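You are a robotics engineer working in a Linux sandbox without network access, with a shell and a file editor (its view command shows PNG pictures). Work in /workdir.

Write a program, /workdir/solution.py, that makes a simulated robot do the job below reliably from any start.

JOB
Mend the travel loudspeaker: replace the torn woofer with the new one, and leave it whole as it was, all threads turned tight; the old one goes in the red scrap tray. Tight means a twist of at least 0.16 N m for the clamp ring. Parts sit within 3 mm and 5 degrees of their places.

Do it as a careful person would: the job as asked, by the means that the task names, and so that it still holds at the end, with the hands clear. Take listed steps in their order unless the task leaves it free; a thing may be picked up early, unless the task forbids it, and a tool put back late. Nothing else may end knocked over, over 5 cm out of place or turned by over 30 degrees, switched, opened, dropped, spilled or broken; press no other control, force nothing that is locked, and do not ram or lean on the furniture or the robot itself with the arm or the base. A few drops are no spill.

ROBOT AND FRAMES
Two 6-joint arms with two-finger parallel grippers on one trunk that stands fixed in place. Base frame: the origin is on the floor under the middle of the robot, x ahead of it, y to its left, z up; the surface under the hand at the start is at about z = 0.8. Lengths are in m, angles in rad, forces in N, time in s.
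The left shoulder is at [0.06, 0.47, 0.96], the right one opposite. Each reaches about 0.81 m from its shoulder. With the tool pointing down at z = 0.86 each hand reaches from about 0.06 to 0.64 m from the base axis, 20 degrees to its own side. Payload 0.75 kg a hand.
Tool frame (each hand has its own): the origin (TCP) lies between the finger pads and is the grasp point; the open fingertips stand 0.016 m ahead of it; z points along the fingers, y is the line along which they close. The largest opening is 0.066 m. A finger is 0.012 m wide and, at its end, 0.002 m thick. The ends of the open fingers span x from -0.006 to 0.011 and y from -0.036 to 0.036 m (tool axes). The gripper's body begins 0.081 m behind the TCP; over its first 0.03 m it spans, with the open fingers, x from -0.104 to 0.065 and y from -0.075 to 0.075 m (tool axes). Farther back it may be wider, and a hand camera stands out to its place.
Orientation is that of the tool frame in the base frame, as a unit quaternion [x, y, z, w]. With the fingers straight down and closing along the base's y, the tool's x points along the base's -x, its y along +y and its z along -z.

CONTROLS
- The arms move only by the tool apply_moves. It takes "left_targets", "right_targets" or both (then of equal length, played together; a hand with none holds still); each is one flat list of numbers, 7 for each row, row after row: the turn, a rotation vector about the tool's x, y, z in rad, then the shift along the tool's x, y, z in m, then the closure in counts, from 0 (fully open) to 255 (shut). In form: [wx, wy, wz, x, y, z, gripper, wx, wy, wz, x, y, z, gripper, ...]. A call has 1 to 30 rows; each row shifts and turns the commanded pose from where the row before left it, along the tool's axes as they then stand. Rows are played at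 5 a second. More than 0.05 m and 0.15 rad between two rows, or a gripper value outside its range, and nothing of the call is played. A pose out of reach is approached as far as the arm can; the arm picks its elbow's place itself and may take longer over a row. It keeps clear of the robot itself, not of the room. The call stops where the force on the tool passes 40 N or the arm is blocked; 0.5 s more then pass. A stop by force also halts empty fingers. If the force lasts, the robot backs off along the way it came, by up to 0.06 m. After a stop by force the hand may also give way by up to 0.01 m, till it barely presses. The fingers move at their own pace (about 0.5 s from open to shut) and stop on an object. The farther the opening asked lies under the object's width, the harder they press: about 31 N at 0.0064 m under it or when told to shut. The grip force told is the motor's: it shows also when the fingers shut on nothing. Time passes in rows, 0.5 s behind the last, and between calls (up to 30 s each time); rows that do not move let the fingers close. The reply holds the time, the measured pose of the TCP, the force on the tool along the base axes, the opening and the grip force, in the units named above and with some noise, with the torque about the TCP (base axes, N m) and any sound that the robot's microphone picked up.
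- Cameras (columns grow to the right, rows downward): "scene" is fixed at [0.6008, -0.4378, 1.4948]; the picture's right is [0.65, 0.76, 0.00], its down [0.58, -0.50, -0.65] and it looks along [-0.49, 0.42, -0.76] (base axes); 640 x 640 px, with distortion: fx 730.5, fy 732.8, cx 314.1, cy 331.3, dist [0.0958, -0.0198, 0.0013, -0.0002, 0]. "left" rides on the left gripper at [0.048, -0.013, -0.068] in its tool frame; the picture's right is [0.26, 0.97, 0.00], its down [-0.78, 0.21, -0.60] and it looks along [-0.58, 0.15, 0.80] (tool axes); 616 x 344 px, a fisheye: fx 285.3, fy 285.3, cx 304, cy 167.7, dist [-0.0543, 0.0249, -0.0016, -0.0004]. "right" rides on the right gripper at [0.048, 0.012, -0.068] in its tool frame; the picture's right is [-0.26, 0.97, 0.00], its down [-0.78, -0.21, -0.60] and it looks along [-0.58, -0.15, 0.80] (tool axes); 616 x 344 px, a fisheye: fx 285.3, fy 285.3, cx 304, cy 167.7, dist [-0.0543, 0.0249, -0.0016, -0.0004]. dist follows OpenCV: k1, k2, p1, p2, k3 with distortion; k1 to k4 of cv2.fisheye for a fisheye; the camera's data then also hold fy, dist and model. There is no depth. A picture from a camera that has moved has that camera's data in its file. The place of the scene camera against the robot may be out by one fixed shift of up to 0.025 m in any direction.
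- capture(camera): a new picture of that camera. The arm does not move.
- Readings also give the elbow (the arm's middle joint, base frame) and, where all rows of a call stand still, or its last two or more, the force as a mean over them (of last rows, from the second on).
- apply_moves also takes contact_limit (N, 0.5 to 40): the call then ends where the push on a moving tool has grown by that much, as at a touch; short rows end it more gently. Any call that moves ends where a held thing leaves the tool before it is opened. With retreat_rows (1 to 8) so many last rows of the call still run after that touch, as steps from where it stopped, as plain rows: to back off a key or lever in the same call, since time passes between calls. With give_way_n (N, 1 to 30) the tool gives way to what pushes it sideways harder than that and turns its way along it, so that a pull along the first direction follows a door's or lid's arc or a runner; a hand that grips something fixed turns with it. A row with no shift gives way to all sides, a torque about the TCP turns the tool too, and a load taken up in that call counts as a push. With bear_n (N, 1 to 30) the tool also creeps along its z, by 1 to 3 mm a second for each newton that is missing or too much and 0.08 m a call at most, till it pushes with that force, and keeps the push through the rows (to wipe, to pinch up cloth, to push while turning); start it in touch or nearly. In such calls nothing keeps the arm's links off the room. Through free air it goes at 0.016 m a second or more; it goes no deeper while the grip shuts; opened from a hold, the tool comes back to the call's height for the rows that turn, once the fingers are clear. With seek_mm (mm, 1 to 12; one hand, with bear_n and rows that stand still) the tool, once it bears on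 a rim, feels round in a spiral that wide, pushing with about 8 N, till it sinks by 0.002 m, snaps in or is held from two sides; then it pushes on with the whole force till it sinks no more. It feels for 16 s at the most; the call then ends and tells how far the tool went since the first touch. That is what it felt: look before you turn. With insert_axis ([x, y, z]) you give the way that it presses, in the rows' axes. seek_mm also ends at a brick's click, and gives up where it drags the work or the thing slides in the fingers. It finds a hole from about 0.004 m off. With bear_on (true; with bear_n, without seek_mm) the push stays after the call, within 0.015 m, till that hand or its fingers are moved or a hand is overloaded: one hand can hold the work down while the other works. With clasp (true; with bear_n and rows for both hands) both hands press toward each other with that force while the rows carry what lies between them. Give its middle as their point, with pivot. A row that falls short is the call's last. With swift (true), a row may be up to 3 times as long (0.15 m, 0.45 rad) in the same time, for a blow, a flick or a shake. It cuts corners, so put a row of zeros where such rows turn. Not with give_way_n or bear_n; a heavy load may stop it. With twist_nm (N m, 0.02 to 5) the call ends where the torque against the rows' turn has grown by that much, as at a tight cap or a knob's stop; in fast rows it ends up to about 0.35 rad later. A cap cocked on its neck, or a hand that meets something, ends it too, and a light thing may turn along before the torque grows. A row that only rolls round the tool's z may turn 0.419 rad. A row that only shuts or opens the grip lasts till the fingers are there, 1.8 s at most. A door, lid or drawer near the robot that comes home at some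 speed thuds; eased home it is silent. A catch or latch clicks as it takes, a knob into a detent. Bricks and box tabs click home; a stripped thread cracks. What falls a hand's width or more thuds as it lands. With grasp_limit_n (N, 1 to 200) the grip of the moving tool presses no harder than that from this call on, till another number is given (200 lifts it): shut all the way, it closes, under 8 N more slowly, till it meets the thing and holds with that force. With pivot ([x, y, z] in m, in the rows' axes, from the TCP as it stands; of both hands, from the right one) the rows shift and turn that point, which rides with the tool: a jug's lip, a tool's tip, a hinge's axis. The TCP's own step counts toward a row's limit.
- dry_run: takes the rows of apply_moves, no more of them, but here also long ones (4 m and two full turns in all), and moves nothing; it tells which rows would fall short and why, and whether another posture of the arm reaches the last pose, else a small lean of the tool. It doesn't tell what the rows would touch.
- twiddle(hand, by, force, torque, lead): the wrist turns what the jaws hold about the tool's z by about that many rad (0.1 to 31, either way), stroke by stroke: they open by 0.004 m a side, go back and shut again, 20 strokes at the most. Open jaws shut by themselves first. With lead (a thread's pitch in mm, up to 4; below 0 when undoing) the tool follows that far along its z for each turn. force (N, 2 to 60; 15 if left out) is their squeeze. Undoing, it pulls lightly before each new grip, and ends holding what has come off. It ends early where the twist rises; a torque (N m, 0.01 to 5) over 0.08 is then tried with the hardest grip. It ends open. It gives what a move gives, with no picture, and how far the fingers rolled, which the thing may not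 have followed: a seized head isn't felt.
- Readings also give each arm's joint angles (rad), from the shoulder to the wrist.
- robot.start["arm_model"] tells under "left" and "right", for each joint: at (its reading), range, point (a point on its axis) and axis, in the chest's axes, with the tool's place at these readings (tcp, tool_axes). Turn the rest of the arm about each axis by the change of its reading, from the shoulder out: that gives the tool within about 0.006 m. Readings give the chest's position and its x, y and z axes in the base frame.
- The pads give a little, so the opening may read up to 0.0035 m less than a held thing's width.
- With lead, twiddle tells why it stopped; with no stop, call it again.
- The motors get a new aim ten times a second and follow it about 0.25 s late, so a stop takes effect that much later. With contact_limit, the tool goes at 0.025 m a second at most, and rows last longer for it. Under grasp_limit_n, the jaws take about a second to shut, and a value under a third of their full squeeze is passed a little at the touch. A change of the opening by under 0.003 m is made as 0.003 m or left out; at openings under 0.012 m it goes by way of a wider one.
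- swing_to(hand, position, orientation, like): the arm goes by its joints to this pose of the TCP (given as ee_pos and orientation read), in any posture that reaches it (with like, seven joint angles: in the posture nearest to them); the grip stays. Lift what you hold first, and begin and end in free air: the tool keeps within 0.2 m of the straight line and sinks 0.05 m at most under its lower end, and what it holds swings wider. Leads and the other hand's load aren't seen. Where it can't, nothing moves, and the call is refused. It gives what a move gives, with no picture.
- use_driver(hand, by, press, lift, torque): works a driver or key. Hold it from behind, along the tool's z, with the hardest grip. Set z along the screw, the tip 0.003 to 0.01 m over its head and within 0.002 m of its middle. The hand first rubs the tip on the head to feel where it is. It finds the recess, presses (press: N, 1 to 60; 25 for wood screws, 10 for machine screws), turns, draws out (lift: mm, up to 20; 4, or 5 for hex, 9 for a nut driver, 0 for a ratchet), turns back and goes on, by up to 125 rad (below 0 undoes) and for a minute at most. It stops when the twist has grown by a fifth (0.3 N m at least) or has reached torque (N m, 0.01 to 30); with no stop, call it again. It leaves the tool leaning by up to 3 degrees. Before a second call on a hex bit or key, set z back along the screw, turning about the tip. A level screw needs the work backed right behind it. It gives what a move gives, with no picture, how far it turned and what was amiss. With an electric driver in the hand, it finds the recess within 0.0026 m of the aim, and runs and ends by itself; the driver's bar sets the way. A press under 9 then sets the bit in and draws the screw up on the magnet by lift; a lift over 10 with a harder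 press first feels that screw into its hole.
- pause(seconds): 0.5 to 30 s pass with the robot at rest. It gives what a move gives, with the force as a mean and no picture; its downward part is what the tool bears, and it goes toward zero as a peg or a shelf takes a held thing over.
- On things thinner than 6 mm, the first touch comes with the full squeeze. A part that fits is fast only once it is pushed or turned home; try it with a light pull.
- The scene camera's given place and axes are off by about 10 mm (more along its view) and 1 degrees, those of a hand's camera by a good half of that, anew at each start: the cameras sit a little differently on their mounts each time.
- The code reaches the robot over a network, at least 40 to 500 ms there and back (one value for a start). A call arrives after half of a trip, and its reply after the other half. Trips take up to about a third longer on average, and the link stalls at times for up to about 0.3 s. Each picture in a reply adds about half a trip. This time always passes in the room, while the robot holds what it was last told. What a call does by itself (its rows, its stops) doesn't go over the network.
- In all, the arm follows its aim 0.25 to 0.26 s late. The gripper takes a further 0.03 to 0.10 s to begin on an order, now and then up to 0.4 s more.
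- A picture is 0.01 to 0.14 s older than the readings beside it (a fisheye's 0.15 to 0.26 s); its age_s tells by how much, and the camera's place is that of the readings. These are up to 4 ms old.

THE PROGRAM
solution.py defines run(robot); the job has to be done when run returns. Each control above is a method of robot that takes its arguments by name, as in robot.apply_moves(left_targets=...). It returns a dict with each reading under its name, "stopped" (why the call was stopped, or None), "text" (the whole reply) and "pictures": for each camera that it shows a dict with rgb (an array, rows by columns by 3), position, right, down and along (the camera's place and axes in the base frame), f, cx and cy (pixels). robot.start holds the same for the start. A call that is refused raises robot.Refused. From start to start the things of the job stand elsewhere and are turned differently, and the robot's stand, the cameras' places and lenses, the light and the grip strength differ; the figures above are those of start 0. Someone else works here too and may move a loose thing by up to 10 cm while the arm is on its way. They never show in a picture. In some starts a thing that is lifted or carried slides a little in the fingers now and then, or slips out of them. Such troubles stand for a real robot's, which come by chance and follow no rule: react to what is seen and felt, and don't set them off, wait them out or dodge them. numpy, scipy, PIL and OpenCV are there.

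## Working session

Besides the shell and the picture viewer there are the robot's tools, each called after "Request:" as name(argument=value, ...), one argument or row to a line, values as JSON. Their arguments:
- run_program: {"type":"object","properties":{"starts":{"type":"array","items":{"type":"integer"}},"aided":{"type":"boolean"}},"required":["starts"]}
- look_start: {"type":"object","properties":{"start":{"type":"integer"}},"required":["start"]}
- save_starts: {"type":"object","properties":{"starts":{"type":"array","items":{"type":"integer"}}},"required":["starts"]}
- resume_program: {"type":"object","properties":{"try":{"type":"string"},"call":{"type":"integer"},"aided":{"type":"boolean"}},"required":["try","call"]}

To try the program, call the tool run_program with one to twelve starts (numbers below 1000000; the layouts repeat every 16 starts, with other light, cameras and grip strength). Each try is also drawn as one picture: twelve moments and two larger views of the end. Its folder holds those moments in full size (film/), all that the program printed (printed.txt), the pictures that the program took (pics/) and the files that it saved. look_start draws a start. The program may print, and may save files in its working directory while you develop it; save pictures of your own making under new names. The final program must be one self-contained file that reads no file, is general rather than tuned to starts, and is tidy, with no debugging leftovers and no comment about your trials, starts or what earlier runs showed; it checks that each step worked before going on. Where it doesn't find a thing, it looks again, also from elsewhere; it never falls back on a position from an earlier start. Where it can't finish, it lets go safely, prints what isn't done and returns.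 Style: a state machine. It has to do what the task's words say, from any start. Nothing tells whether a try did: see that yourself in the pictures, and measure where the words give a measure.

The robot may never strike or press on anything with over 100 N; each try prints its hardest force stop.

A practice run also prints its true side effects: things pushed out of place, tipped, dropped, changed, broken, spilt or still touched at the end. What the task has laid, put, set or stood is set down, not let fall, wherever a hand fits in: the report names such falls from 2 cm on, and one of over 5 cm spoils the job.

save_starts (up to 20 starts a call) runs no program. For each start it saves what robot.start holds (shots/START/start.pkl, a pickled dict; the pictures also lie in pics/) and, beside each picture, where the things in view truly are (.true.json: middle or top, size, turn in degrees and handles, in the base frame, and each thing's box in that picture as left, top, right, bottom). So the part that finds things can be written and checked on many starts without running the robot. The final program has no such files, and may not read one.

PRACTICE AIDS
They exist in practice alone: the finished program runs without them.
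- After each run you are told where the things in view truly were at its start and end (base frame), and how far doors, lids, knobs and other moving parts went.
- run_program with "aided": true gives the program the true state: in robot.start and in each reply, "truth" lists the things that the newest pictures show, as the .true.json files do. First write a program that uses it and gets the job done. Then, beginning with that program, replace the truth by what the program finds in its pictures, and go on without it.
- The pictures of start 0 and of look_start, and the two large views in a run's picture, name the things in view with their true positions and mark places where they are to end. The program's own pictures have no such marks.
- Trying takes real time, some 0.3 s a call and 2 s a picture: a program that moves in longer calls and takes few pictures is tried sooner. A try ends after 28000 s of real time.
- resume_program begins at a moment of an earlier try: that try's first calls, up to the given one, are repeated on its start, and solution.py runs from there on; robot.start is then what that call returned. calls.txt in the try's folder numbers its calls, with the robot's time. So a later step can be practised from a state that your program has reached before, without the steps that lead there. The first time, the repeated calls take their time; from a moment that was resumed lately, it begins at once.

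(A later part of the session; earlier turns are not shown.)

```bash
cd /workdir; cmp solution.py dev/solution_v105.py && echo same; cmp solution.py runs/106_start166/solution.py && echo same_as_run; sed -n 330,663p dev/src/70_repair.py
```

```text
same
same_as_run
        hand.other.park()
        frame = hand.reach_for(part, stance, pinch_pose)
        self.cell.frames[part], self.cell.where[part] = shifted(frame, shift), Place.UNKNOWN
        hand.set_opening(0.0, force=4)
        hand.move(shifted(hand.tool(), shift), 0.005, rest=1)
        hand.loosen()
        hand.rise()

    def fetch(self, part, targets):
        """Pick the part up for these targets; where no hand reaches both ends, it is handed over by way of the bench."""
        cell = self.cell
        stance = plan_move(cell, part, cell.frame_of(part), targets)
        if stance is None:
            relay = easiest(grasp for hand in self.hands for grasp in hand.grasps(part, cell.frame_of(part), FULL_LEANS))
            if relay:
                relay.hand.pick(part, relay)
                relay.hand.put_down(self.hands, lambda poses: plan_move(cell, part, poses[0], targets) and poses)
                stance = plan_move(cell, part, cell.frame_of(part), targets)
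        if stance is None:
            raise Trouble(f"the {part.name} is out of reach")
        stance.hand.pick(part, stance)
        return stance.hand

    def sight_seat(self, hand, yaw, reach):
        """The seat of the held part, by sight, turned to that yaw."""
        known, seat = self.cell.seat(hand.part), hand.sight_case(reach)[0] @ pose(Z * hand.part.seat)
        if apart(known[:3, 3], seat[:3, 3]) > reach:
            raise Trouble("the speaker has moved")
        return flat_pose(*seat[:3, 3], yaw)

    def aim_at_case(self, hand, targets, height):
        """Bring the held part that much over its seat, by sight; returns the seat's pose."""
        yaw = yaw_of(hand.bring_over(targets, height + 0.008))
        for reach in (0.03, 0.012):
            seat = self.sight_seat(hand, yaw, reach)
            hand.settle(hand.holding_at(seat, height), 0.0012, 0.002)
        return seat

    def drag_case(self, goal):
        """Slide the case over the bench to that pose, by its outermost part."""
        cell, part = self.cell, self.cell.outermost()
        way = goal @ inverse(cell.case)
        stance = easiest(grasp for hand in self.hands for grasp in hand.grasps(part, cell.frame_of(part), LEANS)
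                         if posture_ok(hand.joints_for(way @ grasp.tool, grasp.q)))
        if stance is None:
            raise Trouble("no hand can slide the speaker")
        hand = stance.hand
        hand.other.park()
        hand.reach_for(part, stance)
        hand.clasp(part)
        held = inverse(hand.tool()) @ cell.case
        beyond = 0.003 * unit(gap(goal, cell.case)[:3])
        try:
            hand.move(shifted(goal, beyond) @ inverse(held), 0.005, rest=1)
        finally:
            cell.note(SPEAKER, hand.tool() @ held)
        hand.release()
        hand.rise()
        cell.sight_case(hand, hand.look(), 0.03)

    def slide(self):
        self.drag_case(shifted(self.cell.case, plan_slide(self.cell, self.spare)))

    def slide_back(self):
        self.drag_case(self.home)

    # ------------------------------------------------ taking the speaker apart

    def pull_grille(self):
        cell = self.cell
        plan = plan_pull(cell)
        if plan is None:
            self.spare += 0.015
            raise Trouble("the hands can't both reach the speaker")
        grip, hold, spot = plan
        puller, holder = grip.hand, hold.hand
        puller.park()
        known, axes = cell.case, hold.tool[:3, :3]
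        holder.hover(hold.tool, 0.04)
        case, _ = holder.sight_case(0.03)
        if apart(case[:3, 3], known[:3, 3]) > 0.01:
            raise Trouble("the speaker has moved")
        holder.set_opening(0.0)
        holder.touch(placed(apply(case, spot), axes, lowest_corner(axes)))
        holder.push(-Z * CASE_PRESS)
        frame = puller.reach_for(GRILLE, grip)
        puller.clasp(GRILLE)
        start = puller.tool()
        self.prise(puller, frame[:3, 3])
        puller.take_up(GRILLE, inverse(start) @ frame)
        puller.check_grip()
        holder.rise()
        holder.park()
        holder.set_opening(WIDEST)
        puller.check_load(puller.look())
        puller.put_down([puller, self.nearest(cell.case[:3, 3])])

    def prise(self, puller, top):
        """Rock the grille round, pulling ever harder, till it comes and can be lifted without catching."""
        start, puller.heard = puller.tool(), ""
        for force in (5, 7, 9, 11, 13, 15, 17, 19):
            puller.push(Z * force, top, ROCKING)
            if "pop" in puller.heard or puller.tool()[2, 3] > start[2, 3] + 0.008:
                puller.move(shifted(start, Z * 0.035), 0.005, rest=1)
                if puller.force[2] > -7.5:
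                    return
        raise Trouble("the grille has not come off")

    def grip_ring(self, worker, roll):
        """Take the ring squarely from above, with the wrist at about that roll, and bear down on it; returns its pose."""
        cell = self.cell
        roll -= np.copysign(0.3 * (len(worker.shunned) % 3), roll)      # after a failure, the view should be another
        if worker.holds(RING):
            worker.release()
            worker.rise(RING.grip + 0.01)
            worker.roll_to(roll)
            cell.case_may_have_moved(0.003)
        else:
            worker.other.park()
            self.over_ring(worker, roll, 0.025)
        for _ in range(3):
            ring = worker.sight(RING, 0.03)
            grasp = grasp_pose(RING, ring, hand_axes(heading_of(worker.tool()), 0), 0.001)
            if apart(grasp[:3, 3], worker.tool()[:3, 3]) < 0.008:
                worker.move(shifted(grasp, Z * (RING.grip + 0.006)), rest=1)
                worker.settle(grasp)
                worker.clasp(RING)
                worker.push(-Z * self.ring_press)
                return worker.gripped(RING, ring)
            if overreach(cell, cell.case[:3, 3]) > 0.008:
                break
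            self.over_ring(worker, roll, 0.015)
        raise Trouble("the speaker has moved")

    def over_ring(self, worker, roll, height):
        top = shifted(self.cell.seat(RING), Z * (RING.grip + height))
        q = worker.joints_for(grasp_pose(RING, top, hand_axes(0, 0), 0.0))
        worker.travel(None if q is None else np.r_[q[:5], roll])

    def unscrew(self):
        worker = self.nearest(self.cell.case[:3, 3])
        for _ in range(8):
            ring = self.grip_ring(worker, STROKE if self.threaded else 0.0)
            if self.threaded:
                stroke = np.clip(self.threaded, 2.2, STROKE + worker.q[5])
                begun = self.break_loose(worker, ring) if self.threaded == RING_THREAD else 0.0
                worker.screw(ring[:3, 3], begun - stroke)
                self.threaded = max(self.threaded - stroke, 0.0)
            if not self.threaded:
                if self.lift_ring(worker, ring):
                    worker.put_down([worker])
                    return
                self.threaded = np.pi
        raise Trouble("the ring does not come free")

    def break_loose(self, worker, ring):
        """Undo the ring slowly until it runs lightly; returns how far it has turned."""
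        worker.screw(ring[:3, 3], -0.35, 0.04)
        twists = []
        for _ in range(3):
            worker.screw(ring[:3, 3], -0.08, 0.04)
            twists.append(abs(worker.torque[2]))
        if np.mean(twists) > 0.22:
            self.press_harder()
            raise Trouble("the case turns with the ring")
        return 0.35 + 0.08 * len(twists)

    def lift_ring(self, worker, ring):
        """Lift the ring off its thread; if the case comes along, set it back."""
        cell = self.cell
        ring, start = worker.gripped(RING, ring), worker.tool()
        worker.move(shifted(start, Z * 0.012), 0.002, rest=1)
        lift, view = worker.tool() @ inverse(start), worker.look()
        outline = case_outline(NECK, [(RING, lift @ ring)])
        standing, lifted = (fit_outline(view, case, outline, spread(0.002, 0.002, 3, 5)) for case in (cell.case, lift @ cell.case))
        if lifted and lifted.frame[2, 3] > TABLE + 0.005 and lifted.support > 10 + (standing.support if standing else 0):
            worker.move(start, 0.002, rest=1)
            return False
        worker.take_up(RING, inverse(start) @ ring)
        worker.rise(0.018)
        worker.check_load(worker.look())
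        return True

    def scrap(self):
        cell = self.cell
        hand = self.fetch(TORN, scrap_poses(cell.frames[TRAY], cell.frame_of(TORN)))
        for _ in range(3):
            known = cell.frames[TRAY]
            target = hand.bring_over(scrap_poses(known, hand.load()), 0.035)
            view = hand.look()
            hand.check_load(view)
            shift = gap(hand.sight(TRAY, 0.03, view), known)[:3]
            if np.linalg.norm(shift) < 0.015:
                hand.lower(shifted(target, shift))
                hand.let_go()
                hand.rise()
                hand.sight(TORN, 0.015)
                return
        raise Trouble("the tray keeps moving")

    # ------------------------------------------------ putting it together

    def sits_right(self, hand, part, play):
        """Whether the part is that near its seat; if it doesn't seem so, a second look from elsewhere decides."""
        for again in (False, True):
            if again:
                hand.go_to_view(self.cell.seat(part)[:3, 3], 0.14, [hand.q])
            case, view = hand.sight_case()
            seat = case @ pose(Z * part.seat)
            seen = see_part(view, part, seat, 0.01, 0.003, 5)
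            if seen and play.allows(inverse(seat) @ seen.frame):
                if part is RING and not shows_cone(view, case @ pose(Z * NEW.seat)):
                    self.cell.lose(NEW)
                return True
        return False

    def check_seat(self, hand, part):
        if not self.sits_right(hand, part, SEATED[part]):
            self.cell.lose(part)
        self.seated.add(part)

    def insert(self):
        targets = turns_of(self.cell.seat(NEW))
        hand = self.fetch(NEW, targets)
        hand.lower(self.aim_at_case(hand, targets, 0.023), 0.0007)
        hand.let_go()
        self.cell.where[NEW] = Place.CASE
        hand.rise(0.015)
        self.check_seat(hand, NEW)

    def ease_on(self, hand, seat, height):
        """Let the ring or grille slide out of a light grip just over the neck: it finds its seat best by itself."""
        part = hand.part
        hand.settle(hand.holding_at(seat, height), 0.0007, 0.0015)
        hand.squeeze(2)
        for _ in range(3):
            seat = self.sight_seat(hand, yaw_of(seat), 0.008)
            if apart(seat[:3, 3], hand.load()[:3, 3]) < 0.0007:
                break
            hand.settle(hand.holding_at(seat, height), 0.0005, 0.0015)
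        hand.loosen()
        hand.part, self.cell.where[part] = None, Place.CASE
        self.cell.case_may_have_moved(0.003)

    def seat_ring(self):
        targets = turns_of(self.cell.seat(RING))
        hand = self.fetch(RING, targets)
        self.ease_on(hand, self.aim_at_case(hand, targets, THREAD_LENGTH + 0.02), THREAD_LENGTH + RELEASE_HEIGHT)
        hand.rise(0.008)
        self.check_seat(hand, RING)

    def tighten(self):
        worker = self.nearest(self.cell.case[:3, 3])
        friction = worker.roll_friction()
        for _ in range(7):
            ring = self.grip_ring(worker, -STROKE)
            if worker.screw(ring[:3, 3], STROKE - worker.q[5], twist_nm=0.12) and self.try_twist(worker, friction):
                self.threaded = RING_THREAD
                worker.release()
                worker.rise(0.02)
                if not self.sits_right(worker, RING, RING_TIGHT):
                    self.seated -= {RING, NEW}
                    raise Trouble("the ring is tight before it is down, so it or the woofer sits askew")
                self.fastened.add(RING)
                self.stood = self.cell.case
                return
        self.seated.discard(RING)
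        raise Trouble("the ring has not taken the thread")

    def try_twist(self, worker, friction):
        """Turn the ring on in small steps; tells whether it takes the full twist, and to spare, at three or more of them."""
        ring, surplus = self.grip_ring(worker, 0.0), 0.0
        for _ in range(16):
            worker.screw(ring[:3, 3], 0.045)
            surplus += np.clip(worker.torque[2] - friction - RING_TWIST, 0, 0.12)
            if surplus > 0.33:
                return True
        self.press_harder()
        return False

    def press_harder(self):
        self.ring_press = min(self.ring_press + 3, 18)

    def fit_grille(self):
        targets = turns_of(self.cell.seat(GRILLE), 6)
        hand = self.fetch(GRILLE, targets)
        seat = self.aim_at_case(hand, targets, 0.025)
        self.stood = self.cell.case
        self.ease_on(hand, seat, RELEASE_HEIGHT)
        hand.rise(0.022)
        self.check_seat(hand, GRILLE)

    def press_grille(self):
        cell = self.cell
        if not STILL.allows(inverse(self.stood) @ cell.case):
            self.fastened.discard(RING)
            raise Trouble("the case has been jolted, which can loosen the ring")
        top = cell.seat(GRILLE)[:3, 3]
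        stance = easiest(press for hand in self.hands for press in hand.presses(top, LEANS, cell.solids([SPEAKER, NECK])))
        if stance is None:
            raise Trouble("the grille is out of reach")
        hand, axes = stance.hand, stance.tool[:3, :3]
        hand.other.park()
        hand.hover(stance.tool, 0.03)
        top = hand.sight(GRILLE, 0.03)[:3, 3]
        hand.set_opening(0.0)
        hand.touch(placed(top, axes, TIP))
        hand.heard = ""
        for force in range(12, 40, 4):
            hand.push(-Z * force, top)
            if "snap" in hand.heard:
                break
        hand.rise()
        hand.set_opening(WIDEST)
        if not self.sits_right(hand, GRILLE, GRILLE_SNAPPED if "snap" in hand.heard else GRILLE_HOME):
            self.seated.discard(GRILLE)
            raise Trouble("the grille has not gone home")
        self.fastened.add(GRILLE)

    def check(self):
        """A last look at the tray, since others work here too; then the hands go clear."""
        cell = self.cell
        hand = self.nearest(cell.frames[TRAY][:3, 3])
        if hand.go_to_view(cell.frames[TRAY][:3, 3], 0.2):
            view = hand.look()
            hand.sight(TRAY, 0.03, view)
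            hand.sight(TORN, 0.03, view)
        for hand in self.hands:
            hand.park()
        self.checked = cell.where[TORN] is Place.TRAY


def run(robot):
    Repair(robot).run()
```

View /workdir/runs/106_start162/film.png

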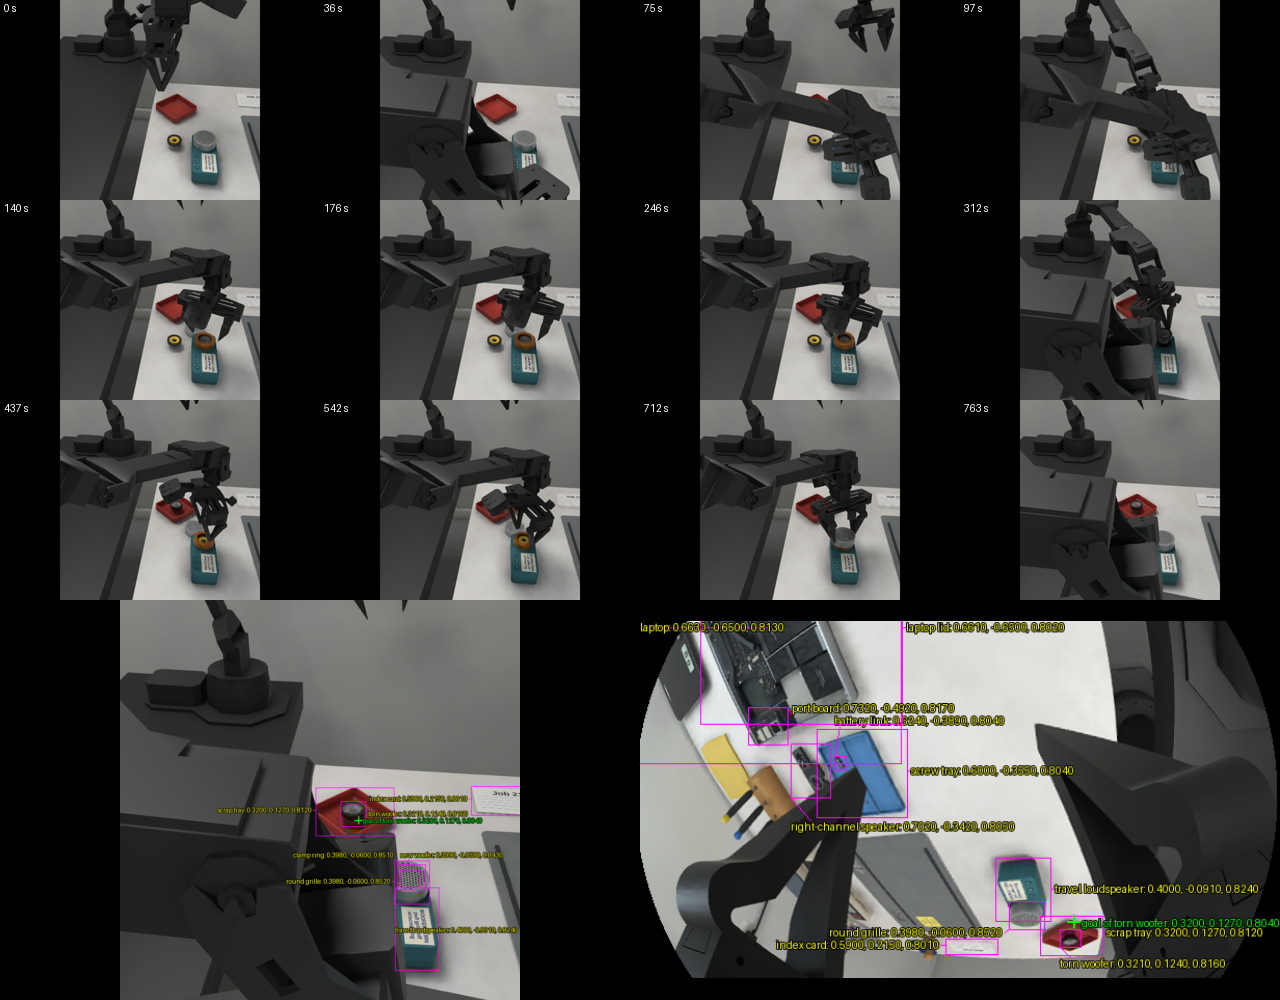

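View /workdir/runs/106_start166/film.png

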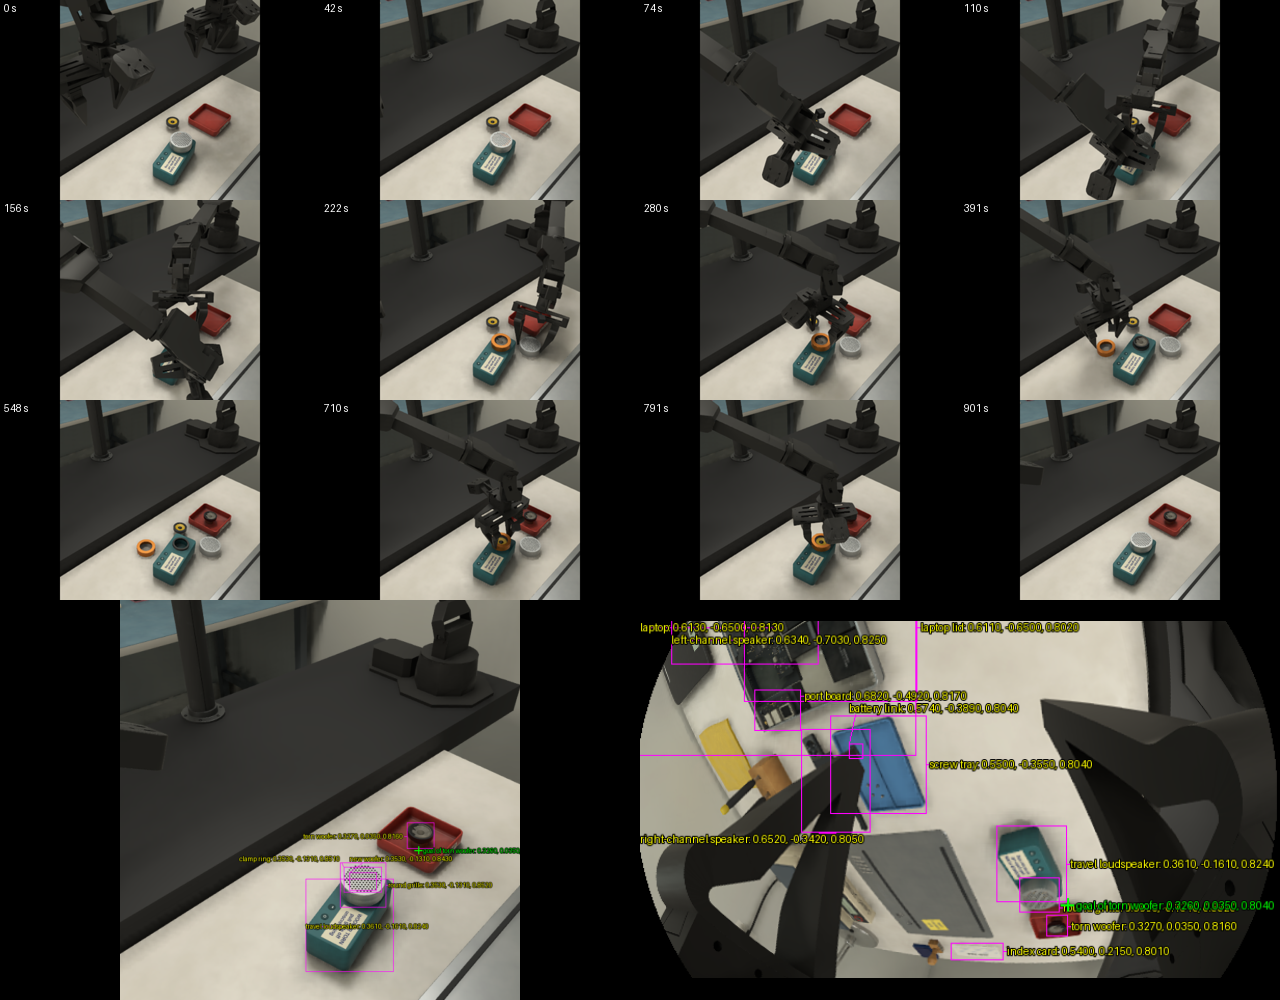

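```bash
cd /workdir; python3 -m py_compile solution.py && echo compiles; sed -n 1,17p solution.py; echo ---; grep -n -i -E "\bopen\(|pickle|truth|np\.load|imread|imwrite|\.save\(|dbg|debug|TODO|start [0-9]|trial" solution.py; echo "--- prints:"; grep -n "print(" solution.py; echo "--- messages in the last 24 tries:"; grep -v "is mended" runs/10[56]_start*/printed.txt; grep -l "is mended" runs/10[56]_start*/printed.txt | wc -l
```

```text
compiles
"""Replaces the woofer of a travel loudspeaker, as a state machine (see Repair, at the end).

The arms' readings are off by millimetres and degrees, so every step is aimed by the hand cameras:
the speaker's case serves as the landmark from which the errors of the readings are learned.
"""
from collections import Counter
from dataclasses import dataclass
from enum import Enum
from functools import cached_property
from itertools import islice

import cv2
import numpy as np
from scipy import ndimage, signal
from scipy.spatial.transform import Rotation

TABLE = 0.8
---
--- prints:
2194:            print("Not done: " + "; ".join(state.value for state in due) + ".")
2196:            print("The loudspeaker is mended.")
2216:            print(f"{purpose}: {trouble}")
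--- messages in the last 24 tries:
runs/105_start149/printed.txt:put the torn woofer in the scrap tray: the scrap tray is not where it was
runs/105_start149/printed.txt:set the grille on: the left hand doesn't get to its place
runs/105_start150/printed.txt:put the new woofer in: the new woofer stands elsewhere than planned for
runs/105_start152/printed.txt:set the clamp ring on its thread: the clamp ring is not where it was
runs/105_start153/printed.txt:put the new woofer in: the new woofer is not where it was
runs/106_start162/printed.txt:set the grille on: the grille stands elsewhere than planned for
runs/106_start162/printed.txt:set the grille on: the grille is not where it was
runs/106_start166/printed.txt:pull the grille off: the left arm was stopped in row 9 (left hand): the held thing left the tool
runs/106_start166/printed.txt:put the new woofer in: the right arm was stopped in row 8 (right hand): the held thing left the tool
24
```

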